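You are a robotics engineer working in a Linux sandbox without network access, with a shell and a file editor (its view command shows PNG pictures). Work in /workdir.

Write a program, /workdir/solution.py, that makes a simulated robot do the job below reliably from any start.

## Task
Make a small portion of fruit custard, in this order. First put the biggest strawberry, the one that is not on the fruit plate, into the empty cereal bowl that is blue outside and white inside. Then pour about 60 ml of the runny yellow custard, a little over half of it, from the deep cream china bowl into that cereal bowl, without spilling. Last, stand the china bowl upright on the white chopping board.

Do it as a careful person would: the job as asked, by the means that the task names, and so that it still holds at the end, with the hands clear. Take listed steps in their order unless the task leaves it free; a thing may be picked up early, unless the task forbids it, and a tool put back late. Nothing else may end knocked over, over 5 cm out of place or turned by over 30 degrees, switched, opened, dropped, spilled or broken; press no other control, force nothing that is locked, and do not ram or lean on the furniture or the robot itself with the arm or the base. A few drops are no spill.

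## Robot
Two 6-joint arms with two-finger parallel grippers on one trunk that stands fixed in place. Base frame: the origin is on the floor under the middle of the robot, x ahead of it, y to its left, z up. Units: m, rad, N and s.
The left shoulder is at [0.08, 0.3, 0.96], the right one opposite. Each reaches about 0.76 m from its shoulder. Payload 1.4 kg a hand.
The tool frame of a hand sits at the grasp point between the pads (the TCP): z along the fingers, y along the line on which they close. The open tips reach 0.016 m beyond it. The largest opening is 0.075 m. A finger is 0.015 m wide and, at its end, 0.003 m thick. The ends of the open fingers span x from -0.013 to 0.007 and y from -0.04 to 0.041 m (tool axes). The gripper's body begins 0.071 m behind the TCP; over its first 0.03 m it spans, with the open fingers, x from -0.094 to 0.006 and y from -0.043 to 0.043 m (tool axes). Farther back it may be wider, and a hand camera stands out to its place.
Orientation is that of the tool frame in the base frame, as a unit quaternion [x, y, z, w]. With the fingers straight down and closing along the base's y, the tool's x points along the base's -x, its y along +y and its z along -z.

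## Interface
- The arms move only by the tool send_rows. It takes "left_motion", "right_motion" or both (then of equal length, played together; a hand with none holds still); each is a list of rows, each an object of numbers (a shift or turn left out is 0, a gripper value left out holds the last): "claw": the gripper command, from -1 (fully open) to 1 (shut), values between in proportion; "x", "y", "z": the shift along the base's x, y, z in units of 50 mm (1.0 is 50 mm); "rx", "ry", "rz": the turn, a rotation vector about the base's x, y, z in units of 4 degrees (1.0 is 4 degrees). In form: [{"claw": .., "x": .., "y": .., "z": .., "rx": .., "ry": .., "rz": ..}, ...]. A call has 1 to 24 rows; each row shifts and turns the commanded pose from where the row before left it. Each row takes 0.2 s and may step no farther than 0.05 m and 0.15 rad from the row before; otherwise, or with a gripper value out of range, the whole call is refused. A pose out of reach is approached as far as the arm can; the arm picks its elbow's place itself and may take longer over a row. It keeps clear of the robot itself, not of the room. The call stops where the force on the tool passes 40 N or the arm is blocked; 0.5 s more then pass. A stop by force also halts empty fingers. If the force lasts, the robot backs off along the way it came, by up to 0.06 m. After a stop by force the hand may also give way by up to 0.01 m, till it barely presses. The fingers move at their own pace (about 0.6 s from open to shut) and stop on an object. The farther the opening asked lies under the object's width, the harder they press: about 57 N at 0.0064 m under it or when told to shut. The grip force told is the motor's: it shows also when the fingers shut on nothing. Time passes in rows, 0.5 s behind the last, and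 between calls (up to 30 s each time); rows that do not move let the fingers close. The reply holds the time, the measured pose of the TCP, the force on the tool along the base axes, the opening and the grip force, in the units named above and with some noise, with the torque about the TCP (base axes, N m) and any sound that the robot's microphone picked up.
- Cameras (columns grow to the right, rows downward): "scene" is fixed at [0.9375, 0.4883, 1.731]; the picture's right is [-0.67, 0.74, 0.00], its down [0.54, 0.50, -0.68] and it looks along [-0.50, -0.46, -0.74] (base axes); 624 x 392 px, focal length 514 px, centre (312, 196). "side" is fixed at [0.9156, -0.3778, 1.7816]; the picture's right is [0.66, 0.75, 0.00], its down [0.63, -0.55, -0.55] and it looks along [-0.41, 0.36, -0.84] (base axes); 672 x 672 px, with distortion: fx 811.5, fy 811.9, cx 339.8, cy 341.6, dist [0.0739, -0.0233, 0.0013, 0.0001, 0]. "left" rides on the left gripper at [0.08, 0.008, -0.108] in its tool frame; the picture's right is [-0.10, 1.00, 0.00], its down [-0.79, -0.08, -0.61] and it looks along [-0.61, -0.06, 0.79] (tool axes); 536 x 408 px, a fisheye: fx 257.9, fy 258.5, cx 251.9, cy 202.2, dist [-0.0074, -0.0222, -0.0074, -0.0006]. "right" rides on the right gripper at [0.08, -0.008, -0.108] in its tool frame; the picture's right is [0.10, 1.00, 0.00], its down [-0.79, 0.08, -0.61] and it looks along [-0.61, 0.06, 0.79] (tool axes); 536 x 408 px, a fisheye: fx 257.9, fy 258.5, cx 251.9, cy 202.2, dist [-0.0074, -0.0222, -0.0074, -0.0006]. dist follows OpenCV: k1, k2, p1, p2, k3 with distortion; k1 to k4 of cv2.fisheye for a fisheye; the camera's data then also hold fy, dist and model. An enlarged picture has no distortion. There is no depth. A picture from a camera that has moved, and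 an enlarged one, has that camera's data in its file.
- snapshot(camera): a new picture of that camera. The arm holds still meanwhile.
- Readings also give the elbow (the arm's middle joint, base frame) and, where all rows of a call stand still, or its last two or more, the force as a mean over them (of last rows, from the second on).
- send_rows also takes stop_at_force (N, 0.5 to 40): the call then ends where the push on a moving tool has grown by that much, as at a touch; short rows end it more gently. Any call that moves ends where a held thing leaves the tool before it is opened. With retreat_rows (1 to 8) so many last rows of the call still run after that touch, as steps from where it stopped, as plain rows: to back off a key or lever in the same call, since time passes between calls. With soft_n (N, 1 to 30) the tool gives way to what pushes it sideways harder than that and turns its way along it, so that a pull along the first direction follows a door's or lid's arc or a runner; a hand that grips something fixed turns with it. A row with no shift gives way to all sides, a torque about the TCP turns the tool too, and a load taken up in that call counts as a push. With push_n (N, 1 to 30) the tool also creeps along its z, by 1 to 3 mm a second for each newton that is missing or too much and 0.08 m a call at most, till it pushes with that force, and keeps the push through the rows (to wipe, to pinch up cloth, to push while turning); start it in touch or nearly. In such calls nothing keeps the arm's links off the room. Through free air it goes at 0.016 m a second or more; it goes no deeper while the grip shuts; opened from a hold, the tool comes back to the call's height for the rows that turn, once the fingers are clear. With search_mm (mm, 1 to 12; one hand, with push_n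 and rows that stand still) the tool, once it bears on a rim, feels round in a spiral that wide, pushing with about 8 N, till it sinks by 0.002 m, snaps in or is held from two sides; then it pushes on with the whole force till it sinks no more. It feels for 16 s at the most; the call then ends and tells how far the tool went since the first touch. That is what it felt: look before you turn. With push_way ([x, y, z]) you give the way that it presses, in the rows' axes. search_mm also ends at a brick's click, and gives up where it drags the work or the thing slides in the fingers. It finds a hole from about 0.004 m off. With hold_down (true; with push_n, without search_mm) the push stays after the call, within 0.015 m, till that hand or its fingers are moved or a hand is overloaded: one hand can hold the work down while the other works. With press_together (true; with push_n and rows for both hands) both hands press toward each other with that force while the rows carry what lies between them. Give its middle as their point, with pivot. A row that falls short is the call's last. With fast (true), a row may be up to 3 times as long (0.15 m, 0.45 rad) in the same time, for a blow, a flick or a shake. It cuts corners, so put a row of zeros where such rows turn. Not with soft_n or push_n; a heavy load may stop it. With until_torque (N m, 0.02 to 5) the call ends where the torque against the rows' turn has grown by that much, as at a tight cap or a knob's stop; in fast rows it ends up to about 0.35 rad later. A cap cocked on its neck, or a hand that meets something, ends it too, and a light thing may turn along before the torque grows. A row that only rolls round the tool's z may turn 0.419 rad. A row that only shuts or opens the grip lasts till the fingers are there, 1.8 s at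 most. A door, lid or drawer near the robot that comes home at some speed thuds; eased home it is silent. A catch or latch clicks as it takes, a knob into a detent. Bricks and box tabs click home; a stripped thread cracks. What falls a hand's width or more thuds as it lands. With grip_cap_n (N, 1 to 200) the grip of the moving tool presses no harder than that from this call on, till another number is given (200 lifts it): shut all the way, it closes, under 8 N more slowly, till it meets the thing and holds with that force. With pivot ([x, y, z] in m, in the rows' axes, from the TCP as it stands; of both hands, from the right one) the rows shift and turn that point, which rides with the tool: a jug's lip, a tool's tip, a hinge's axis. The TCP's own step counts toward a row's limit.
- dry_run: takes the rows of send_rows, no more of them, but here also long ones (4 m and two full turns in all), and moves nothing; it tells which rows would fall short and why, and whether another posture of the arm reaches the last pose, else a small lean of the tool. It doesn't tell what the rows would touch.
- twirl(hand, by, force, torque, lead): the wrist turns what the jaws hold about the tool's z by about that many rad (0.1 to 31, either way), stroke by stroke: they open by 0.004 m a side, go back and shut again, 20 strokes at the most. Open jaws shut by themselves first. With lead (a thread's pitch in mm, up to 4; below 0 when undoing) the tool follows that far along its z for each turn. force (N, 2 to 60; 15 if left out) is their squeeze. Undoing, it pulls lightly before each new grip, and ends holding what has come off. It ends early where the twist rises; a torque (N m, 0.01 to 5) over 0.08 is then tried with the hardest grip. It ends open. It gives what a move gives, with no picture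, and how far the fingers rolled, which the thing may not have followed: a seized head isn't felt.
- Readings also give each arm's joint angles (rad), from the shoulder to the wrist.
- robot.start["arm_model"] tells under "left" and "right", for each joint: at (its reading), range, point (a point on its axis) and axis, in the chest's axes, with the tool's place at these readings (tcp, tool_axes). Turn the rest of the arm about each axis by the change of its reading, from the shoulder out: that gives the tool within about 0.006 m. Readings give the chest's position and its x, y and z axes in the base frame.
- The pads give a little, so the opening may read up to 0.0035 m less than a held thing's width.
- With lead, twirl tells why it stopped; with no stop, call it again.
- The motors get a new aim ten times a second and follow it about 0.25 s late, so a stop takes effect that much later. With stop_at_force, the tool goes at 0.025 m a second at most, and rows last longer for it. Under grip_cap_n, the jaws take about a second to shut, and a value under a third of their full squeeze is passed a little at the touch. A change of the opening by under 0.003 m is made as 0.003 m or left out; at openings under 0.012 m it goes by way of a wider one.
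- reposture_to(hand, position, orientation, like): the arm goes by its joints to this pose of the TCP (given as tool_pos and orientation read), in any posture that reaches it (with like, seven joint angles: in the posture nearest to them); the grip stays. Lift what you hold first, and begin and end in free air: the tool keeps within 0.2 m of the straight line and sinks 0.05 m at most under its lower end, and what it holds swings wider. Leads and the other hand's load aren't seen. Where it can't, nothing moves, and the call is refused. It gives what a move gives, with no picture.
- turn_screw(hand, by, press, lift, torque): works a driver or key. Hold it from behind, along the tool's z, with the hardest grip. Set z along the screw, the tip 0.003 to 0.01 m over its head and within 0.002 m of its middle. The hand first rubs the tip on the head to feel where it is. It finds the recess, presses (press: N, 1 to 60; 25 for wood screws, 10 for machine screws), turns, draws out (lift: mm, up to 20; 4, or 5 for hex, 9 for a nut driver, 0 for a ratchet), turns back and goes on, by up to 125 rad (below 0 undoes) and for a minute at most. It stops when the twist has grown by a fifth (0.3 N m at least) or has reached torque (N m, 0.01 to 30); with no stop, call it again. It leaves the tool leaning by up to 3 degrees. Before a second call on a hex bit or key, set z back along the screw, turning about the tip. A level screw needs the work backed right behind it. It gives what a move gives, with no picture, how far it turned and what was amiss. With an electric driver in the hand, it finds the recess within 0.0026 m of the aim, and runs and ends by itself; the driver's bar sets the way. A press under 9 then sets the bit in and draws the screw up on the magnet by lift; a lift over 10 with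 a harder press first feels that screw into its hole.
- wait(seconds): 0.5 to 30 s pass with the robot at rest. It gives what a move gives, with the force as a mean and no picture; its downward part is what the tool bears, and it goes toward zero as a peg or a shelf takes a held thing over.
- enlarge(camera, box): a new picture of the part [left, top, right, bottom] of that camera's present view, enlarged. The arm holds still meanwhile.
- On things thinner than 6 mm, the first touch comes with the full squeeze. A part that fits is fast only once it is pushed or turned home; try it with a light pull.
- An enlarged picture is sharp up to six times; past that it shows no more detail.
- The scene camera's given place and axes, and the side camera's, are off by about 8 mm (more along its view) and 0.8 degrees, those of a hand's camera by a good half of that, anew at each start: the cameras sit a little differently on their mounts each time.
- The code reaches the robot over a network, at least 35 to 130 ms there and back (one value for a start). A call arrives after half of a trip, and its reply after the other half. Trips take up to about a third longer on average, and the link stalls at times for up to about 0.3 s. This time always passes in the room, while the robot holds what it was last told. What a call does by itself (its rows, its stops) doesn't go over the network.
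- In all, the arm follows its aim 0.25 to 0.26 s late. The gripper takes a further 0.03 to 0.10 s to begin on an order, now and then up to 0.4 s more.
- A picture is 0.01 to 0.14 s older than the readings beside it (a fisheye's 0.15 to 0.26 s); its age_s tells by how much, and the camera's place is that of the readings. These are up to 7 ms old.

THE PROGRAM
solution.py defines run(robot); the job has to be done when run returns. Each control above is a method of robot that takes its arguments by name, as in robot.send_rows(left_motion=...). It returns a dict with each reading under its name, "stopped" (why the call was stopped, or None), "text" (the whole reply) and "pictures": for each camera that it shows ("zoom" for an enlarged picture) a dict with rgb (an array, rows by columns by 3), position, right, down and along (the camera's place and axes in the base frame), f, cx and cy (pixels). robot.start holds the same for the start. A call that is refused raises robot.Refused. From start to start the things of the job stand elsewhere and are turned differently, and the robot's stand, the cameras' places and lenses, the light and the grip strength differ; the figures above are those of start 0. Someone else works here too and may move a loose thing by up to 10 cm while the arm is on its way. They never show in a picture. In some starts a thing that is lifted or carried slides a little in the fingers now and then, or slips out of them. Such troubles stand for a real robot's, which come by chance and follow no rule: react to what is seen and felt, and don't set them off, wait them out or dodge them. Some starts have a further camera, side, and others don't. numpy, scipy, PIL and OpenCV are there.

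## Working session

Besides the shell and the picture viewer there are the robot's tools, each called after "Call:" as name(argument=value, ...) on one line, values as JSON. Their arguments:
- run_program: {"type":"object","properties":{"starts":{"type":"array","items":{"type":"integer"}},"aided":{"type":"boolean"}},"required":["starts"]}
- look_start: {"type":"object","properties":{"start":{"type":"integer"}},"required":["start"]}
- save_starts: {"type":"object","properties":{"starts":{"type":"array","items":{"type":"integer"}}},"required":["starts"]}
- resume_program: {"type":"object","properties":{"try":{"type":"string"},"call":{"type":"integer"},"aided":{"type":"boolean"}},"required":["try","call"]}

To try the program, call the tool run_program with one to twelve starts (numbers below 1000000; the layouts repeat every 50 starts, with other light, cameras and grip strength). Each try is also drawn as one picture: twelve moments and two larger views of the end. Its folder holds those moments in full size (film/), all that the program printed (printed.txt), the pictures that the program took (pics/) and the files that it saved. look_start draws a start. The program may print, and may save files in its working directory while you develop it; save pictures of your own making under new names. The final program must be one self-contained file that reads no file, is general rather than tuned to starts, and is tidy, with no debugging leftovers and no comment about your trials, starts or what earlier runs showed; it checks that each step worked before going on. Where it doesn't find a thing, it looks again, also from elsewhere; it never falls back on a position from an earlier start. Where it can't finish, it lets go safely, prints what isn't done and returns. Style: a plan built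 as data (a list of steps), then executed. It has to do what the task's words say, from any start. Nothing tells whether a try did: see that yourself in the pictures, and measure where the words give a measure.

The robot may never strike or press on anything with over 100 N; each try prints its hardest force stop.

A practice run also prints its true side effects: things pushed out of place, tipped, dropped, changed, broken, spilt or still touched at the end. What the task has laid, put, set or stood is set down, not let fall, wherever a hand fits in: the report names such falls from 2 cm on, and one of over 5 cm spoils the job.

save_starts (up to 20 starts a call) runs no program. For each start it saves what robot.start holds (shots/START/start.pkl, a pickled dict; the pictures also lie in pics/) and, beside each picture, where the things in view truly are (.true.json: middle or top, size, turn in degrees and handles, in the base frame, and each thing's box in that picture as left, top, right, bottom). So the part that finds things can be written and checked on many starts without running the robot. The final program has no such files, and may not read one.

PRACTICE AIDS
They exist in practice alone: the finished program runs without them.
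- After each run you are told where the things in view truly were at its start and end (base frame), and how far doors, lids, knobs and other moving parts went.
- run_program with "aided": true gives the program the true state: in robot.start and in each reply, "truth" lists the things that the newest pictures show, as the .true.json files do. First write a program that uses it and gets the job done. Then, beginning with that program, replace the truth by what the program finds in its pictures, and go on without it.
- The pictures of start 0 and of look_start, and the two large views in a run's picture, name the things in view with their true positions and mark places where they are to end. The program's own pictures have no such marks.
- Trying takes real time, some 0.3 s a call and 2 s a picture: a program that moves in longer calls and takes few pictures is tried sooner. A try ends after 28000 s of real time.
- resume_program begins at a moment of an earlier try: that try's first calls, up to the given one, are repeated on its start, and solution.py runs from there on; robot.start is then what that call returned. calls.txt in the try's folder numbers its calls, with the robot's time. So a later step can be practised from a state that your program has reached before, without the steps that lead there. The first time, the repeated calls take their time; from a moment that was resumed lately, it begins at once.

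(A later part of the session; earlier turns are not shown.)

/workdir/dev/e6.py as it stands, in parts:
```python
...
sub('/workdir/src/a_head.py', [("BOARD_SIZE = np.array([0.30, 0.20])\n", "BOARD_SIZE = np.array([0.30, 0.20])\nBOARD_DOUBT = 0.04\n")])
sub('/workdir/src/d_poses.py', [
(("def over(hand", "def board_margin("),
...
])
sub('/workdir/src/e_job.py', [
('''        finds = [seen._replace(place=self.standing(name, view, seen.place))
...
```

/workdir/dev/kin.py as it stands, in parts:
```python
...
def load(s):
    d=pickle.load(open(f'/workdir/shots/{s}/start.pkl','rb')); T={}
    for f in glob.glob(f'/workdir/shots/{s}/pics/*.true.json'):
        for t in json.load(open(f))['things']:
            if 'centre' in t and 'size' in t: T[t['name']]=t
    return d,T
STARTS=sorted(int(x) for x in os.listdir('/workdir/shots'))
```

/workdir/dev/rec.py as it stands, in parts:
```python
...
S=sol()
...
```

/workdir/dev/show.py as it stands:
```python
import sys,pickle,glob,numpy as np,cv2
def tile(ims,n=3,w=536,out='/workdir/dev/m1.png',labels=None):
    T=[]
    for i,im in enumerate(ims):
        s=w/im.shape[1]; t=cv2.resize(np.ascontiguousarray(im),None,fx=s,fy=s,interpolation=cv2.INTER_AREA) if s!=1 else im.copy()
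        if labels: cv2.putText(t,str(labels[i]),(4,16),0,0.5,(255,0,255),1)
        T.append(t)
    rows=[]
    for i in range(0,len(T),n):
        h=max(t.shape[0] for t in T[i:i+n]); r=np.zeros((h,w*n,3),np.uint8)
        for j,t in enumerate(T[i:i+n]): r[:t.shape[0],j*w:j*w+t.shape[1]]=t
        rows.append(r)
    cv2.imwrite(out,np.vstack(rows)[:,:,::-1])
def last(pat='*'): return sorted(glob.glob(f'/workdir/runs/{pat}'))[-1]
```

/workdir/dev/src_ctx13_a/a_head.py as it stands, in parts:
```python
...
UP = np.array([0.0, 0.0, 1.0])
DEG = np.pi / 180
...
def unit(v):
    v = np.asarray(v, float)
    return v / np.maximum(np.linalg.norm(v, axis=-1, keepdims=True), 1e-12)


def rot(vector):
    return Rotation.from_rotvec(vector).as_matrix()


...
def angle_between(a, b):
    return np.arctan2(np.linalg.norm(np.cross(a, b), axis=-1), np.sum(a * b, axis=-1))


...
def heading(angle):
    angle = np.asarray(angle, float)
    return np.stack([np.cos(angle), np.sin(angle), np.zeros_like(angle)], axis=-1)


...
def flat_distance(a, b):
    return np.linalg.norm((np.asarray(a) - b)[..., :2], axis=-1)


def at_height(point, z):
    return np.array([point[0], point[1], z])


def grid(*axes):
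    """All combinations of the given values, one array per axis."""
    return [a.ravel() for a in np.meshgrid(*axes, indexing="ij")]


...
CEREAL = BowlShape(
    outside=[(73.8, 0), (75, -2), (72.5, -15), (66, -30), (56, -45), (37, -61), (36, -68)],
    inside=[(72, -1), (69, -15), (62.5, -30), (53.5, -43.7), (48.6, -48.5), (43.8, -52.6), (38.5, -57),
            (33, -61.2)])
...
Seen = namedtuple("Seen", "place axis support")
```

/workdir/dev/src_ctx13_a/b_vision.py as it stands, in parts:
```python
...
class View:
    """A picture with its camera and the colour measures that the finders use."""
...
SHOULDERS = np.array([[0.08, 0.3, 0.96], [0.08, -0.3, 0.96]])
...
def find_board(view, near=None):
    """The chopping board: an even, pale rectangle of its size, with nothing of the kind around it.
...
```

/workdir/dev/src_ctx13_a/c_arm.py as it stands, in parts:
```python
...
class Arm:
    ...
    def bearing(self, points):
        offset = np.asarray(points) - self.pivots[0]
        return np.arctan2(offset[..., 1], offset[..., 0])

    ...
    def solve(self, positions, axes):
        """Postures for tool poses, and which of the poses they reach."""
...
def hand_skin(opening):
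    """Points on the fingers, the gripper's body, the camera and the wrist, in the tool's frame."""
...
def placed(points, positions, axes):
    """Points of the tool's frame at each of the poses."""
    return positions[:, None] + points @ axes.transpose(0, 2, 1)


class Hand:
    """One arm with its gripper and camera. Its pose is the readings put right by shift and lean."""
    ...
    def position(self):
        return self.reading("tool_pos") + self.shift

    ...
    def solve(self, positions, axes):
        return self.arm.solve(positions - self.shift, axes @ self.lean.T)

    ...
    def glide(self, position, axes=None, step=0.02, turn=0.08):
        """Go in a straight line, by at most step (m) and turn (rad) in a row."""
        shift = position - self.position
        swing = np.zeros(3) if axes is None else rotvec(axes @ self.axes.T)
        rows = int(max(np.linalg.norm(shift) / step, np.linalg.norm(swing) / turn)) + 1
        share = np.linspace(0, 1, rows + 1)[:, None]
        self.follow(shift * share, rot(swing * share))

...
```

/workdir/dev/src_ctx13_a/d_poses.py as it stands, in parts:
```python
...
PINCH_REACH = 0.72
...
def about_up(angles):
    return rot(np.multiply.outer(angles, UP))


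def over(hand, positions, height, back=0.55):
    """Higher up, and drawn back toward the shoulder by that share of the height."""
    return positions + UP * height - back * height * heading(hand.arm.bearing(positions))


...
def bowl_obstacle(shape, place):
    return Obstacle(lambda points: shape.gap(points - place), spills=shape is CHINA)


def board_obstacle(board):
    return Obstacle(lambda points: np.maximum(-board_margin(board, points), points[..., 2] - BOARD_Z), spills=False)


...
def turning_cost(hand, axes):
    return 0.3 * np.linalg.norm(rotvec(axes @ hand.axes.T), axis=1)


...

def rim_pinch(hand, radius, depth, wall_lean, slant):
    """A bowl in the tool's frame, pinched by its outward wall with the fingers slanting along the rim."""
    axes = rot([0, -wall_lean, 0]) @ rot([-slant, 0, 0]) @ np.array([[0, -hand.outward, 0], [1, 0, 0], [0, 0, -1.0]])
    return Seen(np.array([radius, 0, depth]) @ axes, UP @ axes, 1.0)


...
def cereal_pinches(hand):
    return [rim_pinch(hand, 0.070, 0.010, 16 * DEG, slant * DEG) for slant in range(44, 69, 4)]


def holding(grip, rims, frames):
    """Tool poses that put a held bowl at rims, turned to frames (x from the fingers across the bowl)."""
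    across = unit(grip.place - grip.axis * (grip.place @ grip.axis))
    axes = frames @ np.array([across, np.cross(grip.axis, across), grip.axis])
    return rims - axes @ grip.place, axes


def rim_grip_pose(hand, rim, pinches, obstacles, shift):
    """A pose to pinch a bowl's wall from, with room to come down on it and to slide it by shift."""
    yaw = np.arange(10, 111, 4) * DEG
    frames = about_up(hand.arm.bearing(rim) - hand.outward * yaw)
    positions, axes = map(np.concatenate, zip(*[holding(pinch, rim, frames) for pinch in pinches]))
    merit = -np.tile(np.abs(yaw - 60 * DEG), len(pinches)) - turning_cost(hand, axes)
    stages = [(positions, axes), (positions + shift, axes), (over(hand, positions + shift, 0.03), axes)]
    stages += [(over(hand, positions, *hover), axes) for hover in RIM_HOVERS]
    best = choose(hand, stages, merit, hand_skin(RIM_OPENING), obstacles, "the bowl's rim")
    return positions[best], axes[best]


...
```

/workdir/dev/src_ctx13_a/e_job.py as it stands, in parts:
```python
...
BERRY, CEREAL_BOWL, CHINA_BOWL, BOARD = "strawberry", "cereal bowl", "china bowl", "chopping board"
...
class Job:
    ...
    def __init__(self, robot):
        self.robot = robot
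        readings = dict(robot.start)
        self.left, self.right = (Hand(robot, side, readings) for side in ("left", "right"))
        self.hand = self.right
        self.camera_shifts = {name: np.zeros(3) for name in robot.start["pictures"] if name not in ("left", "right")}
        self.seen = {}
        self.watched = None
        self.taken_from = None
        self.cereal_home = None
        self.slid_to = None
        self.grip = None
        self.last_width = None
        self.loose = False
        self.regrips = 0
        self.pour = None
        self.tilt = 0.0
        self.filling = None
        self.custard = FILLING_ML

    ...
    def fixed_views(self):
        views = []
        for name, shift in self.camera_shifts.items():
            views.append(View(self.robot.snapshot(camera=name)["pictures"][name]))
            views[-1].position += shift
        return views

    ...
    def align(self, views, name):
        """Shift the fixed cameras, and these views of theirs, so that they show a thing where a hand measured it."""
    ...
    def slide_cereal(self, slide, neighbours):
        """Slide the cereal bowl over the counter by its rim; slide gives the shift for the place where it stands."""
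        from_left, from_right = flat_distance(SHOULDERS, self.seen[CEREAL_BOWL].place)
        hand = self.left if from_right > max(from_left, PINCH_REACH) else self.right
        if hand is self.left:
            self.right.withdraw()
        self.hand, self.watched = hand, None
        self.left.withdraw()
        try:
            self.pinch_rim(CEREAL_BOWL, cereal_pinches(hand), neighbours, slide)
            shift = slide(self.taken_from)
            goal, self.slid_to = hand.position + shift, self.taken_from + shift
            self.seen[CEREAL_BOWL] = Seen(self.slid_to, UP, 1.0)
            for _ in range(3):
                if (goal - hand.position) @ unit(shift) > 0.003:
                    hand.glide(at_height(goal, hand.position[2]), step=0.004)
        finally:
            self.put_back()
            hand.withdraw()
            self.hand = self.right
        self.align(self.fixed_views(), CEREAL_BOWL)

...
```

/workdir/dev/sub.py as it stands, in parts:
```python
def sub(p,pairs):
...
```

```bash
cd /workdir && cat dev/t91.py | head -50; cat dev/kin.py | head -40; cat src/z_debug.py
```

```text
from rec import *
from kin import load
from multiprocessing import Pool
class R:
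    def __init__(s,d): s.start=d
B=S.bowl_obstacle
def gap(shape,place,skin,p,A,hand=None): return 1000*B(shape,place).gap(S.placed(skin,p[None],A[None])).min()
def one(n):
    try: d,T=load(n)
    except Exception as e: return ''
    h=S.Hand(R(d),'right',dict(d)); g=lambda k:np.array(T[k]['centre'] if isinstance(T[k],dict) else T[k][0])
    cer=S.at_height(g('cereal bowl'),S.CEREAL_Z); chi=S.at_height(g('deep china bowl'),S.CHINA_Z); ber=S.at_height(g('big strawberry'),S.BERRY_Z)
    o='%2d '%n; dist=S.flat_distance(cer,S.SHOULDERS[1])
    if dist>S.EASY_REACH:
        sh=-0.035*S.heading(h.arm.bearing(cer))
        p,A=S.rim_grip_pose(h,cer,S.cereal_pinches(h),[B(S.CHINA,chi),B(S.BERRY_LUMP,ber)],sh); sk=S.hand_skin(S.RIM_OPENING)
        o+='draw china %3.0f %3.0f | '%(gap(S.CHINA,chi,sk,p,A),gap(S.CHINA,chi,sk,p+sh,A)); cer=cer+sh
    else: o+=' '*21
    p,A=S.berry_grip_pose(h,ber,[B(S.CEREAL,cer),B(S.CHINA,chi)]); sk=S.hand_skin(0.075)
    o+='grip china %3.0f cer %3.0f | '%(gap(S.CHINA,chi,sk,p,A),gap(S.CEREAL,cer,sk,p,A))
    p,A=S.berry_release_pose(h,cer,[B(S.CEREAL,cer),B(S.CHINA,chi)]); sk=S.hand_skin(S.BERRY_OPENING)
    o+='release china %3.0f cer %3.0f z %.0f roll %3.0f| '%(gap(S.CHINA,chi,sk,p,A),gap(S.CEREAL,cer,sk,p,A),1000*p[2],np.arcsin(A[2,1])/S.DEG)
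    p,A=S.rim_grip_pose(h,chi,[S.china_pinch(h)],[B(S.CEREAL,cer)],np.zeros(3)); sk=S.hand_skin(S.RIM_OPENING)
    o+='pinch cer %3.0f'%(gap(S.CEREAL,cer,sk,p,A))
    return o
if __name__=='__main__':
    for o in Pool(2).map(one,range(40)): print(o)
import numpy as np, pickle, json, glob, os
from scipy.spatial.transform import Rotation as Rot
J=[0,1,3,4,5,6]
def skew(a): return np.array([[0,-a[2],a[1]],[a[2],0,-a[0]],[-a[1],a[0],0]])
class Arm:
    def __init__(s,start,side):
        m=start['arm_model'][side]; c=np.array(start['chest position'])
        s.at=np.array(m['at'])[J]; s.lo,s.hi=np.array(m['range'])[J].T
        s.pt=np.array(m['point'])[J]+c; ax=np.array(m['axis'])[J]; s.ax=ax/np.linalg.norm(ax,axis=1)[:,None]
        s.tcp=np.array(m['tcp'])+c; s.R0=Rot.from_matrix(np.array(m['tool_axes']).T).as_matrix()
        s.K=[skew(a) for a in s.ax]; s.K2=[k@k for k in s.K]
    def fk(s,q):
        R=np.eye(3); t=np.zeros(3); P=np.empty((6,3)); A=np.empty((6,3))
        for i in range(6):
            P[i]=R@s.pt[i]+t; A[i]=R@s.ax[i]
            d=q[i]-s.at[i]
            R=R@(np.eye(3)+np.sin(d)*s.K[i]+(1-np.cos(d))*s.K2[i]); t=P[i]-R@s.pt[i]
        return R@s.tcp+t,R@s.R0,P,A
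    def ik(s,p,R,q=None,it=40,m=0.0):
        q=s.at.copy() if q is None else q.copy()
        for _ in range(it):
            pp,RR,P,A=s.fk(q)
            E=R@RR.T
            e=np.r_[p-pp,0.2*Rot.from_matrix(E).as_rotvec()]
            if e@e<1e-8: break
            Jm=np.vstack([np.cross(A,pp-P).T,0.2*A.T])
            dq=np.linalg.solve(Jm.T@Jm+1e-4*np.eye(6),Jm.T@e)
            dq*=min(1,0.5/np.abs(dq).max())
            q=np.clip(q+dq,s.lo+m,s.hi-m)
        return q,np.linalg.norm(e)
def load(s):
    d=pickle.load(open(f'/workdir/shots/{s}/start.pkl','rb')); T={}
    for f in glob.glob(f'/workdir/shots/{s}/pics/*.true.json'):
        for t in json.load(open(f))['things']:
            if 'centre' in t and 'size' in t: T[t['name']]=t
    return d,T
STARTS=sorted(int(x) for x in os.listdir('/workdir/shots'))


# ---------------------------------------------------------------- DEV ONLY
import pickle, time, traceback
np.set_printoptions(suppress=True, linewidth=200, precision=3)
_LOG = open('log.txt', 'w'); _REC = []; _S = {}
def _log(*a): print('%6.1f' % _S.get('t', 0), *a, file=_LOG, flush=True)
def _mm(v): return '[' + ' '.join('%.1f' % (1000 * x) for x in v) + ']'
def _truth(key):
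    for t in _S.get('truth') or []:
        if key in t['name'] and 'centre' in t and 'size' in t: return np.array(t['centre']), t.get('tilt')
    return None, None
import os, re
_m = re.search(r'start(\d+)', os.getcwd()); _N = int(_m.group(1)) if _m else -1; _log('cwd', os.getcwd())
NO_SIDE = 3000 <= _N < 5000 or _N >= 70000; BLIND = 4000 <= _N < 5000
_fv = Job.fixed_views
Job.fixed_views = lambda s: [] if BLIND and not s.has_seen_all() else _fv(s)
class _Spy:
    def __init__(s, r): s.r = r; s.start = dict(r.start, pictures={k: v for k, v in r.start['pictures'].items() if not (NO_SIDE and k == 'side')}); s.Refused = r.Refused; s.n = 0; _S['truth'] = r.start.get('truth')
    def __getattr__(s, name):
        def call(**k):
            r = getattr(s.r, name)(**k); s.n += 1
            _S['t'] = r.get('time_s', _S.get('t', 0)); _S['n'] = s.n
            if r.get('truth'): _S['truth'] = r['truth']
            _S['side'] = sd = 'left' if _S.get('job') and _S['job'].hand.side == 'left' else 'right'
            w = r.get(sd + '_width')
            if sd + '_tool_pos' in r: _S.setdefault('trail', []).append(np.array(r[sd + '_tool_pos']))
            if w is not None:
                if 0.00025 < abs(w - _S.get('w', w)) and max(w, _S['w']) < 0.045: _log('   WIDTH call', s.n, name, _S['w'], '->', w, r[sd + '_tool_pos'])
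                _S['w'] = w
            for key in ('big straw', 'cereal bowl', 'china', 'board'):
                t = _truth(key)[0]; o = _S.setdefault('pos', {}).get(key)
                if t is not None:
                    if o is not None and np.linalg.norm(t - o) > 0.004 and not (key in ('big straw', 'china') and (w or _S.get('w', 1)) < 0.045 and max(t[2], o[2]) > 0.93): _log('   MOVED', key, _mm(t - o), 'call', s.n, name, 'hand', r.get(sd + '_tool_pos'))
                    _S['pos'][key] = t
            if name == 'send_rows':
                odd = [l for l in r['text'].split('\n') if not l.startswith(('time_s', 'left_', 'right_', 'chest', 'right joints allow', 'left joints allow'))]
                if odd or r['stopped']: _log('   ! call', s.n, r['stopped'], odd)
            for cam, p in r.get('pictures', {}).items(): p['tag'] = '%03d_%s' % (s.n, k.get('camera'))
            return r
        return call
_vinit = View.__init__
def _vi(s, p): _vinit(s, p); s.pic = p
View.__init__ = _vi
def _wrapfind(name, key=None, dz=0):
    f = globals()[name]
    def g(view, *a, **k):
        _S['depth'] = _S.get('depth', 0) + 1
        r = f(view, *a, **k); _S['depth'] -= 1
        if _S['depth'] == 0:
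            txt = r
            if isinstance(r, Seen):
                txt = '%s tilt %.1f sup %.2f' % (_mm(r.place), angle_between(r.axis, UP) / DEG, r.support); t, tl = _truth(key)
                if t is not None: txt += ' err %s truetilt %s' % (_mm(r.place - t - UP * dz), tl)
            _log('    ', name, view.pic.get('tag'), txt)
            pic = {k2: v for k2, v in view.pic.items() if k2 != 'rgb'}; pic.update(position=view.position, right=view.axes[:, 0], down=view.axes[:, 1], along=view.axes[:, 2])
            _S.setdefault('ims', {}).setdefault(pic.get('tag'), cv2.imencode('.png', view.pic['rgb'])[1])
            cl = lambda x: tuple(x) if isinstance(x, Seen) else ('CEREAL' if x is CEREAL else 'CHINA' if x is CHINA else x)
            _REC.append(dict(f=name, pic=pic, args=[cl(x) for x in a], out=cl(r), truth=_truth(key) if key else None))
        return r
    globals()[name] = g
for _a in (('find_berry', 'big straw'), ('find_cereal', 'cereal bowl', 0.034), ('find_china', 'china', 0.025), ('find_board', 'board', 0.006), ('fit_china', 'china', 0.025), ('fit_cereal', 'cereal bowl', 0.034), ('custard_in',), ('berry_in',)): _wrapfind(*_a)
for _k, _f in list(FINDERS.items()): FINDERS[_k] = globals()[_f.__name__]
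def _wrapm(cls, name, after):
    f = getattr(cls, name)
    def g(s, *a, **k):
        n = _S.get('n', 0); _S['n0'] = len(_S.setdefault('trail', []))
        try: r = f(s, *a, **k)
        except Exception as e: _log('  X', name, repr(e)); raise
        _log(' ', name, '(calls %d-%d)' % (n + 1, _S.get('n', 0)), after(s, r, *a)); return r
    setattr(cls, name, g); return g
def _tt(key): t, tl = _truth(key); return '' if t is None else ' TRUE %s %s tilt %s' % (key, _mm(t), tl)
_wrapm(Hand, 'settle', lambda s, r, p, A, *a: '%s to %s miss %s %s elbow %.2f' % (s.side, _mm(p), _mm(s.position - p), (rotvec(s.axes @ A.T) / DEG).round(1), s.posture[2]) + (' trail ' + ' '.join(_mm(q + s.shift - p) for q in _S['trail'][_S['n0']:-1]) if len(_S['trail']) - _S['n0'] > 2 else ''))
_wrapm(Hand, 'come_down', lambda s, r, p, A: 'miss %s' % _mm(s.position - p) + (' HELD UP' if s.position[2] - p[2] > 0.004 else ''))
_wrapm(Hand, 'swing', lambda s, r, q: '%s at %s dq %s' % (s.side, _mm(s.position), (s.posture - q).round(2)))
_wrapm(Hand, 'shut', lambda s, r, f: '%s at %s width %.4f force %.1f' % (s.side, _mm(s.position), s.reading('width'), s.reading('gripper_force')) + _tt('big straw') + _tt('china'))
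_wrapm(Hand, 'touch_down', lambda s, r, h: 'z-h ' + ' '.join('%.0f' % (1000 * (q[2] + s.shift[2] - h)) for q in _S['trail'][_S['n0'] - 1:]) + _tt('china'))
_wrapm(Hand, 'level_by', lambda s, r, *a: '%s lean %s shift %s' % (s.side, (rotvec(s.lean) / DEG).round(1), _mm(s.shift)))
_open = Hand.open
def _op(s, *a): _log('  before open', _mm(s.position), 'w %.4f' % s.reading('width'), _tt('big straw'), _tt('china'), _tt('cereal bowl')); _open(s, *a)
Hand.open = _op
_wrapm(Job, 'tip', lambda s, r, t, p: 'to %.1f read %.1f' % (t / DEG, angle_between(s.held_china().axis, UP) / DEG) + _tt('china'))
_wait = Hand.wait
def _wt(s, t):
    _wait(s, t); j = _S['job']
    if t == 0.7: _log('   hold read %.1f want %.1f w %.4f' % (angle_between(j.held_china().axis, UP) / DEG, j.tilt / DEG, s.reading('width')), _tt('china'))
Hand.wait = _wt
_wrapm(Job, 'align_cameras', lambda s, r: ' '.join(k + _mm(v) for k, v in s.camera_shifts.items()))
_wrapm(Job, 'gauge', lambda s, r: 'CUSTARD %.1f POURED %.1f' % (s.custard, s.poured()))
_wrapm(Job, 'aim', lambda s, r: ('LOOSE ' if s.loose else '') + 'grip %s %s target %s yaw %.0f lip %.0f lean %s' % (_mm(s.grip.place), s.grip.axis, _mm(s.pour.target), (s.pour.yaw - s.right.arm.bearing(s.pour.target)) / DEG, s.pour.lip / DEG, (rotvec(s.right.lean) / DEG).round(1)) + _tt('cereal bowl'))
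def _wrapplan(name):
    f = globals()[name]
    def g(hand, *a):
        p, A = f(hand, *a); _log('   ', name, _mm(p), 'pitch %.0f roll %.0f' % (angle_between(A[:, 2], -UP) / DEG, np.arcsin(A[2, 1]) / DEG), 'rel', _mm(p - a[0]) if isinstance(a[0], np.ndarray) else ''); return p, A
    globals()[name] = g
for _a in ('berry_grip_pose', 'berry_release_pose', 'rim_grip_pose', 'standing_pose'): _wrapplan(_a)
_co = carry_out
def carry_out(job, step):
    _S['job'] = job
    _log('STEP', step.aim, 'call', _S.get('n', 0)); r = _co(job, step); _log('STEP result', r); return r
_run = run
def run(robot):
    t = time.process_time()
    try: _run(_Spy(robot))
    except Exception: _log(traceback.format_exc()); raise
    finally:
        _log('cpu %.0f' % (time.process_time() - t)); pickle.dump((_REC, _S.get('ims')), open('rec.pkl', 'wb'))
```

```bash
cd /workdir/dev && cat rec.py | head -30; cat > t100.py <<'EOF'
from rec import *
from kin import load, STARTS
class R:
    def __init__(s,d): s.start=d
rows=[]
for n in range(50):
    try: d,T=load(n)
    except Exception as e: continue
    g=lambda k:np.array(T[k]['centre'])
    c=g('cereal bowl'); l,r=S.flat_distance(S.SHOULDERS,c)
    rows.append((r,l,n,c[:2], S.flat_distance(S.SHOULDERS[1],g('deep china bowl')),S.flat_distance(S.SHOULDERS[1],g('big straw'+'berry')),S.flat_distance(S.SHOULDERS,g('chopping board'))))
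for r in sorted(rows,key=lambda t:-t[0])[:14]: print('R %.3f L %.3f start %d'%r[:3],r[3],'china %.3f berry %.3f'%r[4:6],'board',r[6].round(3))
print('china max',sorted((round(r[4],3),r[2]) for r in rows)[-4:],'berry max',sorted((round(r[5],3),r[2]) for r in rows)[-4:])
d,T=load(43)
h=S.Hand(R(d),'right',dict(d))
print(h.arm.low,h.arm.high); print(h.arm.pivots, h.arm.tcp)
for dist in np.arange(0.70,0.77,0.005):
    cer=S.at_height(h.arm.pivots[0]+dist*S.heading(0.4),S.CEREAL_Z)
    try:
        p,A=S.rim_grip_pose(h,cer,S.cereal_pinches(h),[],-0.05*S.heading(0.4))
        q=h.solve(p[None],A[None])[0][0]
        print('%.3f'%S.flat_distance(cer,S.SHOULDERS[1]),'pitch %.0f'%(S.angle_between(A[:,2],-S.UP)/S.DEG),'q',q.round(2),'rel',((p-cer)@S.about_up(0.4)*1000).round(0))
    except S.OutOfReach: print('%.3f'%dist,'no')
EOF
python3 t100.py
```

```text
import sys,pickle,glob,numpy as np,cv2,importlib.util,types
sys.path.insert(0,'/workdir/dev')
from show import tile,last
np.set_printoptions(suppress=True,linewidth=200,precision=3)
def sol():
    src=''.join(open(f).read() for f in sorted(glob.glob('/workdir/src/[a-y]_*.py')))
    m=types.ModuleType('S'); exec(compile(src,'S','exec'),m.__dict__); return m
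S=sol()
def recs(run):
    R,ims=pickle.load(open(last(run)+'/rec.pkl','rb'))
    for r in R:
        r['rgb']=lambda r=r: cv2.imdecode(ims[r['pic']['tag']],1)
        r['view']=lambda r=r: S.View(dict(r['pic'],rgb=r['rgb']()))
    return R
def draw(im,view,pts,col=(255,0,0)):
    for p in view.project(pts.reshape(-1,3)):
        if np.all(np.abs(p)<5000): cv2.circle(im,(int(p[0]*16),int(p[1]*16)),10,col,-1,cv2.LINE_AA,4)
    return im
def drawbowl(im,view,shape,b,col=(255,0,0),skin=False):
    A=S.turn_onto(S.UP,b.axis)
    return draw(im,view,b.place+(shape.skin if skin else S.circle(90)*shape.outside[0,0])@A.T,col)
R 0.744 L 0.744 start 43 [0.761 0.   ] china 0.544 berry 0.473 board [0.52 0.78]
R 0.718 L 0.703 start 11 [0.724 0.017] china 0.540 berry 0.491 board [0.503 0.772]
R 0.697 L 0.729 start 39 [ 0.726 -0.038] china 0.428 berry 0.445 board [0.492 0.726]
R 0.696 L 0.720 start 49 [ 0.721 -0.028] china 0.461 berry 0.530 board [0.551 0.753]
R 0.690 L 0.669 start 25 [0.689 0.024] china 0.369 berry 0.527 board [0.416 0.779]
R 0.684 L 0.679 start 26 [0.692 0.005] china 0.488 berry 0.555 board [0.539 0.795]
R 0.683 L 0.708 start 2 [ 0.707 -0.028] china 0.481 berry 0.556 board [0.539 0.756]
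R 0.678 L 0.651 start 15 [0.672 0.03 ] china 0.500 berry 0.531 board [0.5   0.774]
R 0.650 L 0.718 start 9 [ 0.691 -0.077] china 0.549 berry 0.467 board [0.528 0.781]
R 0.637 L 0.674 start 6 [ 0.662 -0.04 ] china 0.503 berry 0.502 board [0.476 0.804]
R 0.631 L 0.707 start 13 [ 0.673 -0.085] china 0.507 berry 0.527 board [0.485 0.725]
R 0.629 L 0.701 start 19 [ 0.669 -0.08 ] china 0.455 berry 0.440 board [0.48  0.705]
R 0.627 L 0.633 start 23 [ 0.634 -0.006] china 0.434 berry 0.454 board [0.456 0.747]
R 0.609 L 0.679 start 0 [ 0.646 -0.075] china 0.476 berry 0.444 board [0.486 0.773]
china max [(np.float64(0.507), 13), (np.float64(0.54), 11), (np.float64(0.544), 43), (np.float64(0.549), 9)] berry max [(np.float64(0.548), 34), (np.float64(0.555), 26), (np.float64(0.555), 37), (np.float64(0.556), 2)]
[-2.503 -1.456  0.42  -1.456  0.115 -1.979] [2.939 1.979 2.974 1.456 3.027 1.979]
[[ 0.06  -0.3    0.919]
 [ 0.08  -0.3    0.96 ]
 [ 0.199 -0.3    1.196]
 [ 0.441 -0.301  1.125]
 [ 0.481 -0.302  1.051]
 [ 0.442 -0.301  1.016]] [ 0.398 -0.3    0.885]
0.682 pitch 61 q [0.34 0.91 0.94 0.23 1.81 0.45] rel [-33. -62. -10.]
0.687 pitch 61 q [0.36 0.93 0.91 0.26 1.88 0.5 ] rel [-37. -59. -10.]
0.692 pitch 61 q [0.36 0.96 0.85 0.29 1.88 0.5 ] rel [-37. -59. -10.]
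0.697 pitch 61 q [0.36 0.99 0.79 0.32 1.88 0.5 ] rel [-37. -59. -10.]
0.702 pitch 61 q [0.36 1.03 0.71 0.35 1.88 0.5 ] rel [-37. -59. -10.]
0.707 pitch 61 q [0.36 1.08 0.63 0.4  1.88 0.5 ] rel [-37. -59. -10.]
0.712 pitch 61 q [0.36 1.14 0.51 0.45 1.89 0.5 ] rel [-37. -59. -10.]
0.717 pitch 65 q [0.37 1.09 0.66 0.29 1.93 0.48] rel [-37. -59. -10.]
0.722 pitch 65 q [0.37 1.14 0.56 0.34 1.93 0.48] rel [-37. -59. -10.]
0.745 no
0.750 no
0.755 no
0.760 no
0.765 no
0.770 no
```

```bash
cd /workdir/dev && cat > t101.py <<'EOF'
from rec import *
from kin import load
class R:
    def __init__(s,d): s.start=d
d,T=load(43)
h=S.Hand(R(d),'right',dict(d)); D=S.DEG
def pinch(hand,radius,depth,lean,slant,toe):
    axes = S.about_up(-hand.outward*-toe*SG) @ S.rot([0, -lean, 0]) @ S.rot([-slant, 0, 0]) @ np.array([[0, -hand.outward, 0], [1, 0, 0], [0, 0, -1.0]])
    return S.Seen(np.array([radius, 0, depth]) @ axes, S.UP @ axes, 1.0)
SG=1
p0=pinch(h,.07,.01,16*D,60*D,20*D); print('toe: bowl centre in tool frame',p0.place, 'no toe',pinch(h,.07,.01,16*D,60*D,0).place)
if p0.place[2]<pinch(h,.07,.01,16*D,60*D,0).place[2]: SG=-1
print('SG',SG)
skin=S.hand_skin(S.RIM_OPENING)
cer=S.at_height(S.SHOULDERS[1]+0.744*S.heading(0.415),S.CEREAL_Z)
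yaw=np.arange(10,111,4)*D; fr=S.about_up(h.arm.bearing(cer)-h.outward*yaw)
for lean in (16,24):
  for depth in (0.010,0.006,0.002):
    for toe in (0,8,16,24):
        best=(0,)
        for slant in range(56,81,2):
            p,A=S.holding(pinch(h,0.070+(0.010-depth)*0.2,depth,lean*D,slant*D,toe*D),cer,fr)
            h.arm.low[2]=0.1
            q,ok=h.solve(p,A); pts=S.placed(skin,p,A)
            room=pts[:,skin[:,2]<-0.05,2].min(axis=1)-S.COUNTER_Z
            gap=S.CEREAL.gap(pts-cer).min(axis=1)
            e=np.where(ok&(room>0.006),q[:,2],0); i=e.argmax()
            if e[i]>best[0]: best=(e[i],slant,yaw[i]/D,room[i]*1000,gap[i]*1000,q[i])
        print('lean',lean,'depth %.0f'%(depth*1000),'toe',toe,'elbow %.2f slant %d yaw %.0f room %.0f bowlgap %.0f'%best[:5] if best[0] else 'none',best[5] if best[0] else '')
EOF
python3 t101.py
```

```text
toe: bowl centre in tool frame [ 0.019  0.066 -0.016] no toe [0.008 0.07  0.005]
SG -1
lean 16 depth 10 toe 0 none 
lean 16 depth 10 toe 8 none 
lean 16 depth 10 toe 16 elbow 0.24 slant 64 yaw 42 room 10 bowlgap 3 [0.397 1.298 0.24  0.501 1.947 0.493]
lean 16 depth 10 toe 24 elbow 0.53 slant 64 yaw 38 room 10 bowlgap 1 [0.388 1.152 0.534 0.342 1.877 0.456]
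lean 16 depth 6 toe 0 none 
lean 16 depth 6 toe 8 none 
lean 16 depth 6 toe 16 elbow 0.50 slant 66 yaw 42 room 10 bowlgap 5 [0.402 1.175 0.495 0.338 1.968 0.483]
lean 16 depth 6 toe 24 elbow 0.65 slant 66 yaw 38 room 10 bowlgap 3 [0.392 1.1   0.646 0.25  1.896 0.448]
lean 16 depth 2 toe 0 none 
lean 16 depth 2 toe 8 elbow 0.41 slant 68 yaw 50 room 9 bowlgap 10 [0.394 1.222 0.414 0.337 1.977 0.467]
lean 16 depth 2 toe 16 elbow 0.61 slant 68 yaw 46 room 9 bowlgap 8 [0.384 1.123 0.614 0.225 1.903 0.433]
lean 16 depth 2 toe 24 elbow 0.73 slant 68 yaw 38 room 9 bowlgap 6 [0.397 1.062 0.731 0.171 1.915 0.439]
lean 24 depth 10 toe 0 none 
lean 24 depth 10 toe 8 elbow 0.49 slant 64 yaw 46 room 10 bowlgap 6 [0.386 1.189 0.486 0.341 1.948 0.634]
lean 24 depth 10 toe 16 elbow 0.64 slant 64 yaw 38 room 10 bowlgap 4 [0.398 1.111 0.638 0.269 1.959 0.64 ]
lean 24 depth 10 toe 24 elbow 0.74 slant 64 yaw 34 room 10 bowlgap 2 [0.389 1.062 0.737 0.207 1.888 0.604]
lean 24 depth 6 toe 0 elbow 0.33 slant 66 yaw 54 room 9 bowlgap 11 [0.381 1.272 0.329 0.384 1.964 0.62 ]
lean 24 depth 6 toe 8 elbow 0.59 slant 66 yaw 46 room 9 bowlgap 9 [0.391 1.141 0.59  0.256 1.974 0.625]
lean 24 depth 6 toe 16 elbow 0.71 slant 66 yaw 42 room 9 bowlgap 7 [0.381 1.08  0.711 0.183 1.9   0.591]
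lean 24 depth 6 toe 24 elbow 0.80 slant 66 yaw 34 room 9 bowlgap 5 [0.394 1.033 0.801 0.143 1.913 0.596]
lean 24 depth 2 toe 0 elbow 0.50 slant 68 yaw 54 room 9 bowlgap 13 [0.386 1.193 0.497 0.265 1.989 0.61 ]
lean 24 depth 2 toe 8 elbow 0.67 slant 68 yaw 46 room 9 bowlgap 11 [0.397 1.106 0.666 0.184 1.999 0.615]
lean 24 depth 2 toe 16 elbow 0.77 slant 68 yaw 42 room 9 bowlgap 9 [0.386 1.052 0.775 0.118 1.924 0.582]
lean 24 depth 2 toe 24 elbow 0.86 slant 68 yaw 34 room 9 bowlgap 8 [0.4   1.008 0.856 0.081 1.937 0.588]
```

```bash
cd /workdir/dev && cat > t102.py <<'EOF'
from rec import *
from kin import load
class R:
    def __init__(s,d): s.start=d
d,T=load(43)
h=S.Hand(R(d),'right',dict(d)); D=S.DEG
def pinch(hand,radius,depth,lean,slant,toe):
    axes = S.about_up(-hand.outward*toe) @ S.rot([0, -lean, 0]) @ S.rot([-slant, 0, 0]) @ np.array([[0, -hand.outward, 0], [1, 0, 0], [0, 0, -1.0]])
    return S.Seen(np.array([radius, 0, depth]) @ axes, S.UP @ axes, 1.0)
print(pinch(h,.07,.01,16*D,60*D,20*D).place)
z,sh,side,outer=S.grid(np.linspace(0.015,-0.065,41),np.linspace(0,1,7),[-1,1],[0,1])
def fingers(op):
    sl=np.interp(z,[-0.06,-0.04,0.015],[-0.09,-0.05,-0.007]); th=np.interp(z,[-0.05,-0.02,0.015],[0.0235,0.0095,0.003])
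    return np.column_stack([0.007+sh*(sl-0.007),side*(op/2+outer*th),z])
cer=S.at_height(S.SHOULDERS[1]+0.744*S.heading(0.415),S.CEREAL_Z)
fr=S.about_up(h.arm.bearing(cer)-h.outward*np.array([50*D]))
for sg in (1,-1):
  for depth,slant,toe in ((0.010,60,0),(0.004,66,0),(0.004,66,12),(0.004,66,24)):
    o=''
    for radius in np.arange(0.060,0.076,0.002):
        P=pinch(h,radius,depth,18*D,slant*D,sg*toe*D); p,A=S.holding(P,cer,fr)
        pts=S.placed(fingers(S.RIM_OPENING),p,A)[0]; g=S.CEREAL.gap(pts-cer)*1000
        o+=' %.0f:%.0f/%.0f'%(radius*1000,g[side<0].min(),g[side>0].min())
    print(sg,depth,slant,toe,'z of centre %.0f'%(P.place[2]*1000),'lowest %.0f'%(1000*(pts[:,2].min()-cer[2])),o)
EOF
python3 t102.py
```

```text
[-0.005  0.066  0.025]
1 0.01 60 0 z of centre 7 lowest -30  60:5/15 62:7/14 64:9/13 66:11/12 68:13/11 70:15/10 72:17/9 74:19/8
1 0.004 66 0 z of centre 8 lowest -23  60:4/16 62:5/16 64:7/15 66:9/14 68:11/13 70:13/13 72:15/12 74:17/11
1 0.004 66 12 z of centre 22 lowest -23  60:2/13 62:4/12 64:6/11 66:8/10 68:10/10 70:12/9 72:13/8 74:15/7
1 0.004 66 24 z of centre 34 lowest -23  60:0/10 62:1/9 64:3/8 66:5/7 68:7/7 70:9/6 72:11/5 74:12/4
-1 0.01 60 0 z of centre 7 lowest -30  60:5/15 62:7/14 64:9/13 66:11/12 68:13/11 70:15/10 72:17/9 74:19/8
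-1 0.004 66 0 z of centre 8 lowest -23  60:4/16 62:5/16 64:7/15 66:9/14 68:11/13 70:13/13 72:15/12 74:17/11
-1 0.004 66 12 z of centre -7 lowest -23  60:3/21 62:5/20 64:6/18 66:8/17 68:10/15 70:12/13 72:14/11 74:16/9
-1 0.004 66 24 z of centre -21 lowest -23  60:0/17 62:1/15 64:3/13 66:5/12 68:7/10 70:9/8 72:10/6 74:12/5
```

```bash
cd /workdir && python3 - <<'EOF'
import sys
sys.path.insert(0,'dev')
from sub import sub
sub('src/d_poses.py',[
('''def rim_pinch(hand, radius, depth, wall_lean, slant):
    """A bowl in the tool's frame, pinched by its outward wall with the fingers slanting along the rim."""
    axes = rot([0, -wall_lean, 0]) @ rot([-slant, 0, 0]) @ np.array([[0, -hand.outward, 0], [1, 0, 0], [0, 0, -1.0]])
''','''def rim_pinch(hand, radius, depth, wall_lean, slant, toe=0.0):
    """A bowl in the tool's frame, pinched by its outward wall with the fingers slanting along the rim."""
    astride = np.array([[0, -hand.outward, 0], [1, 0, 0], [0, 0, -1.0]])
    axes = about_up(-hand.outward * toe) @ rot([0, -wall_lean, 0]) @ rot([-slant, 0, 0]) @ astride
'''),
('''    return [rim_pinch(hand, 0.070, 0.010, 16 * DEG, slant * DEG) for slant in range(44, 69, 4)]
''','''    """The flatter the fingers lie and the more they toe in, the farther they reach; flat ones pinch less deep."""
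    return [rim_pinch(hand, 0.070, np.interp(slant, [56, 68], [0.010, 0.003]), 16 * DEG, slant * DEG, toe * DEG)
            for slant in range(44, 69, 4) for toe in (0, 8, 16, 24)]


def toe_in(hand, positions, axes, rim):
    """The turn about the vertical after which the fingers close straight toward a bowl's middle."""
    closing, inward = -hand.outward * axes[..., 1] * [1, 1, 0], rim - positions
    return np.arctan2(np.cross(closing, inward)[..., 2], np.sum(closing * inward, axis=-1))
'''),
('''    merit = -np.tile(np.abs(yaw - 60 * DEG), len(pinches)) - turning_cost(hand, axes)
    stages = [(positions, axes), (positions + shift, axes), (over(hand, positions + shift, 0.03), axes)]
''','''    toe = toe_in(hand, positions, axes, rim)
    merit = -np.abs(np.tile(yaw, len(pinches)) + np.abs(toe) - 60 * DEG) - np.abs(toe) - turning_cost(hand, axes)
    square = about_up(toe) @ axes
    stages = [(positions, axes), (positions + shift, square), (over(hand, positions + shift, 0.03), square)]
'''),
])
sub('src/e_job.py',[
('''        """Slide the cereal bowl over the counter by its rim; slide gives the shift for the place where it stands."""
        from_left, from_right = flat_distance(SHOULDERS, self.seen[CEREAL_BOWL].place)
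        hand = self.left if from_right > max(from_left, PINCH_REACH) else self.right
        if hand is self.left:
''','''        """Slide the cereal bowl over the counter by its rim; slide gives the shift for the place where it stands."""
        from_left, from_right = flat_distance(SHOULDERS, self.seen[CEREAL_BOWL].place)
        first, second = (self.left, self.right) if from_right > max(from_left, PINCH_REACH) else (self.right, self.left)
        try:
            self.slide_cereal_with(first, slide, neighbours)
        except OutOfReach:
            self.slide_cereal_with(second, slide, neighbours)
        self.align(self.fixed_views(), CEREAL_BOWL)

    def slide_cereal_with(self, hand, slide, neighbours):
        """Fingers that toe in turn the bowl as they shut, so they turn it back on the way."""
        if hand is self.left:
'''),
('''            self.seen[CEREAL_BOWL] = Seen(self.slid_to, UP, 1.0)
            for _ in range(3):
                if (goal - hand.position) @ unit(shift) > 0.003:
                    hand.glide(at_height(goal, hand.position[2]), step=0.004)
''','''            square = about_up(toe_in(hand, hand.position, hand.axes, self.taken_from)) @ hand.axes
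            self.seen[CEREAL_BOWL] = Seen(self.slid_to, UP, 1.0)
            for _ in range(3):
                if (goal - hand.position) @ unit(shift) > 0.003:
                    hand.glide(at_height(goal, hand.position[2]), square, step=0.004)
'''),
('''            self.hand = self.right
        self.align(self.fixed_views(), CEREAL_BOWL)

    def draw_cereal_nearer''','''            self.hand = self.right

    def draw_cereal_nearer'''),
])
EOF
cd dev && cat > t103.py <<'EOF'
from rec import *
from kin import load
import time
class R:
    def __init__(s,d): s.start=d
D=S.DEG
def show(h,cer,obs,shift,tag):
    t=time.time()
    try: p,A=S.rim_grip_pose(h,cer,S.cereal_pinches(h),obs,shift)
    except S.OutOfReach: print(tag,'no'); return
    toe=S.toe_in(h,p,A,cer); q=h.solve(np.array([p,p+shift]),np.array([A,S.about_up(toe)@A]))[0]
    sk=S.hand_skin(S.RIM_OPENING); room=S.placed(sk,p[None],A[None])[0][sk[:,2]<-0.05,2].min()-0.9
    print(tag,h.side,'pitch %.0f toe %.0f depth %.0f room %.0f'%(S.angle_between(A[:,2],-S.UP)/D,toe/D,1000*(cer[2]-p[2]),room*1000),'elbow',q[:,2].round(2),'rel',((p-cer)@S.about_up(h.arm.bearing(cer))*1000).round(0),'%.1fs'%(time.time()-t))
def nearer(r,rim):
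    beyond=S.flat_distance(rim,S.SHOULDERS[1])-S.EASY_REACH
    return -np.clip(S.SMALL_DRAW,beyond-0.02,max(beyond+0.025,0))*S.heading(r.arm.bearing(rim))
d,T=load(43); r=S.Hand(R(d),'right',dict(d)); l=S.Hand(R(d),'left',dict(d))
for dist in np.arange(0.66,0.785,0.01):
    cer=S.at_height(S.SHOULDERS[1]+dist*S.heading(0.41),S.CEREAL_Z); sh=nearer(r,cer)
    show(r,cer,[],sh,'draw %.3f'%dist)
    if np.linalg.norm(sh)>0.046: show(r,cer+sh,[],-sh+0.025*S.unit(sh),'   back')
for n in (43,11,39,49,25,26,2,15):
    d,T=load(n); g=lambda k:np.array(T[k]['centre'])
    cer=S.at_height(g('cereal bowl'),S.CEREAL_Z)
    V=S.View(d['pictures']['scene']); b=S.find_board(V); b=b._replace(place=S.at_height(g('chopping board'),S.BOARD_Z))
    obs=[S.bowl_obstacle(S.CHINA,S.at_height(g('deep china bowl'),S.CHINA_Z)),S.bowl_obstacle(S.BERRY_LUMP,S.at_height(g('big strawberry'),S.BERRY_Z)),S.board_obstacle(b)]
    for h in (r,l): show(h,cer,obs,nearer(r,cer),'start %d'%n)
EOF
python3 t103.py
```

```text
draw 0.660 right pitch 54 toe -0 depth 10 room 39 elbow [0.91 1.14] rel [-37. -59. -10.] 0.2s
draw 0.670 right pitch 57 toe 0 depth 10 room 29 elbow [0.92 1.23] rel [-33. -62. -10.] 0.2s
draw 0.680 right pitch 61 toe -0 depth 8 room 22 elbow [0.95 1.28] rel [-33. -62.  -8.] 0.2s
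draw 0.690 right pitch 61 toe 0 depth 8 room 22 elbow [0.86 1.22] rel [-37. -59.  -8.] 0.2s
draw 0.700 right pitch 61 toe -8 depth 8 room 22 elbow [0.84 1.14] rel [-45. -54.  -8.] 0.1s
draw 0.710 right pitch 61 toe -16 depth 8 room 22 elbow [0.8  0.99] rel [-52. -47.  -8.] 0.1s
draw 0.720 right pitch 61 toe -24 depth 8 room 22 elbow [0.74 0.85] rel [-55. -43.  -8.] 0.1s
draw 0.730 right pitch 61 toe -24 depth 8 room 22 elbow [0.56 0.85] rel [-55. -43.  -8.] 0.1s
   back right pitch 61 toe -0 depth 8 room 22 elbow [0.97 0.64] rel [-37. -59.  -8.] 0.1s
draw 0.740 right pitch 65 toe -24 depth 5 room 15 elbow [0.59 0.94] rel [-55. -43.  -5.] 0.1s
   back right pitch 65 toe -0 depth 5 room 15 elbow [1.08 0.66] rel [-37. -59.  -5.] 0.1s
draw 0.750 right pitch 69 toe -24 depth 3 room 8 elbow [0.61 1.03] rel [-55. -43.  -3.] 0.2s
   back right pitch 65 toe 0 depth 5 room 15 elbow [1.08 0.42] rel [-41. -57.  -5.] 0.1s
draw 0.760 no
   back right pitch 69 toe 0 depth 3 room 8 elbow [1.17 0.43] rel [-37. -59.  -3.] 0.1s
draw 0.770 no
   back no
draw 0.780 no
   back no
start 43 right pitch 65 toe -24 depth 5 room 15 elbow [0.49 0.94] rel [-55. -43.  -5.] 0.1s
start 43 no
start 11 right pitch 61 toe -24 depth 8 room 22 elbow [0.78 0.86] rel [-55. -43.  -8.] 0.2s
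start 11 left pitch 61 toe -0 depth 8 room 22 elbow [0.67 0.99] rel [-37.  59.  -8.] 0.2s
start 39 right pitch 61 toe -8 depth 8 room 22 elbow [0.87 1.16] rel [-45. -54.  -8.] 0.3s
start 39 left pitch 69 toe -0 depth 3 room 8 elbow [0.6  0.95] rel [-37.  59.  -3.] 0.1s
start 49 right pitch 61 toe -0 depth 8 room 22 elbow [0.71 1.13] rel [-28. -64.  -8.] 0.2s
start 49 left pitch 65 toe 0 depth 5 room 15 elbow [0.54 0.93] rel [-33.  62.  -5.] 0.1s
start 25 right pitch 61 toe 0 depth 8 room 22 elbow [0.87 1.23] rel [-37. -59.  -8.] 0.2s
start 25 left pitch 57 toe 0 depth 10 room 29 elbow [0.94 1.17] rel [-33.  62. -10.] 0.2s
start 26 right pitch 57 toe -24 depth 10 room 29 elbow [1.03 1.05] rel [-58. -39. -10.] 0.2s
start 26 left pitch 61 toe 0 depth 8 room 22 elbow [0.96 1.19] rel [-33.  62.  -8.] 0.2s
start 2 right pitch 61 toe 0 depth 8 room 22 elbow [0.92 1.25] rel [-33. -62.  -8.] 0.2s
start 2 left pitch 61 toe -0 depth 8 room 22 elbow [0.48 0.91] rel [-28.  64.  -8.] 0.1s
start 15 right pitch 61 toe -0 depth 8 room 22 elbow [0.98 1.3 ] rel [-33. -62.  -8.] 0.3s
start 15 left pitch 54 toe 0 depth 10 room 39 elbow [0.93 1.16] rel [-28.  64. -10.] 0.4s
```

```bash
cd /workdir && python3 - <<'EOF'
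import sys
sys.path.insert(0,'dev')
from sub import sub
sub('src/d_poses.py',[
('about_up(-hand.outward * toe) @ rot([0, -wall_lean, 0])','about_up(toe) @ rot([0, -wall_lean, 0])'),
('''    return [rim_pinch(hand, 0.070, np.interp(slant, [56, 68], [0.010, 0.003]), 16 * DEG, slant * DEG, toe * DEG)
            for slant in range(44, 69, 4) for toe in (0, 8, 16, 24)]
''','''    deep = [rim_pinch(hand, 0.070, 0.010, 16 * DEG, slant * DEG) for slant in range(44, 61, 4)]
    return deep + [rim_pinch(hand, 0.070, 0.004, 20 * DEG, slant * DEG, toe * DEG)
                   for slant in (62, 64, 66, 68) for toe in (0, 10, 20, 28)]
'''),
('''    merit = -np.abs(np.tile(yaw, len(pinches)) + np.abs(toe) - 60 * DEG) - np.abs(toe) - turning_cost(hand, axes)
''','''    merit = -np.abs(np.tile(yaw, len(pinches)) + np.abs(toe) - 60 * DEG) - 1.3 * np.abs(toe) - turning_cost(hand, axes)
'''),
])
EOF
cd dev && python3 t103.py
```

```text
draw 0.660 right pitch 54 toe -0 depth 10 room 39 elbow [0.91 1.14] rel [-37. -59. -10.] 0.2s
draw 0.670 right pitch 57 toe 0 depth 10 room 29 elbow [0.92 1.23] rel [-33. -62. -10.] 0.2s
draw 0.680 right pitch 61 toe -0 depth 10 room 20 elbow [0.96 1.29] rel [-33. -62. -10.] 0.2s
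draw 0.690 right pitch 64 toe -0 depth 4 room 21 elbow [0.95 1.28] rel [-33. -62.  -4.] 0.2s
draw 0.700 right pitch 64 toe -0 depth 4 room 21 elbow [0.87 1.23] rel [-37. -59.  -4.] 0.2s
draw 0.710 right pitch 64 toe -0 depth 4 room 21 elbow [0.74 1.14] rel [-37. -59.  -4.] 0.1s
draw 0.720 right pitch 64 toe -10 depth 4 room 21 elbow [0.72 1.08] rel [-45. -54.  -4.] 0.1s
draw 0.730 right pitch 64 toe -20 depth 4 room 21 elbow [0.71 0.99] rel [-55. -43.  -4.] 0.1s
   back right pitch 64 toe -0 depth 4 room 21 elbow [1.08 0.81] rel [-37. -59.  -4.] 0.1s
draw 0.740 right pitch 64 toe -28 depth 4 room 21 elbow [0.63 0.92] rel [-58. -39.  -4.] 0.1s
   back right pitch 64 toe -0 depth 4 room 21 elbow [1.08 0.65] rel [-37. -59.  -4.] 0.1s
draw 0.750 right pitch 66 toe -28 depth 4 room 16 elbow [0.54 0.96] rel [-58. -39.  -4.] 0.1s
   back right pitch 66 toe 0 depth 4 room 16 elbow [1.13 0.56] rel [-37. -59.  -4.] 0.1s
draw 0.760 right pitch 69 toe -28 depth 4 room 7 elbow [0.55 1.04] rel [-58. -39.  -4.] 0.1s
   back right pitch 68 toe 0 depth 4 room 11 elbow [1.17 0.43] rel [-37. -59.  -4.] 0.1s
draw 0.770 no
   back no
draw 0.780 no
   back no
start 43 right pitch 64 toe -28 depth 4 room 21 elbow [0.54 0.92] rel [-58. -39.  -4.] 0.1s
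start 43 left pitch 66 toe 20 depth 4 room 16 elbow [0.54 0.7 ] rel [-55.  43.  -4.] 0.1s
start 11 right pitch 64 toe -10 depth 4 room 21 elbow [0.76 1.09] rel [-45. -54.  -4.] 0.2s
start 11 left pitch 64 toe -0 depth 4 room 21 elbow [0.83 1.09] rel [-37.  59.  -4.] 0.2s
start 39 right pitch 64 toe 0 depth 4 room 21 elbow [0.9  1.25] rel [-37. -59.  -4.] 0.2s
start 39 left pitch 64 toe 10 depth 4 room 21 elbow [0.57 0.82] rel [-45.  54.  -4.] 0.1s
start 49 right pitch 64 toe -0 depth 4 room 21 elbow [0.78 1.17] rel [-24. -66.  -4.] 0.1s
start 49 left pitch 64 toe 0 depth 4 room 21 elbow [0.5  0.92] rel [-33.  62.  -4.] 0.1s
start 25 right pitch 64 toe 0 depth 4 room 21 elbow [0.96 1.29] rel [-33. -62.  -4.] 0.2s
start 25 left pitch 57 toe 0 depth 10 room 29 elbow [0.94 1.17] rel [-33.  62. -10.] 0.3s
start 26 right pitch 64 toe -0 depth 4 room 21 elbow [0.89 1.23] rel [-58. -39.  -4.] 0.2s
start 26 left pitch 61 toe 0 depth 10 room 20 elbow [0.97 1.19] rel [-33.  62. -10.] 0.2s
start 2 right pitch 61 toe 0 depth 10 room 20 elbow [0.92 1.26] rel [-33. -62. -10.] 0.2s
start 2 left pitch 64 toe -0 depth 4 room 21 elbow [0.6  0.97] rel [-24.  66.  -4.] 0.1s
start 15 right pitch 61 toe -0 depth 10 room 20 elbow [0.99 1.31] rel [-33. -62. -10.] 0.2s
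start 15 left pitch 54 toe 0 depth 10 room 39 elbow [0.93 1.16] rel [-28.  64. -10.] 0.2s
```

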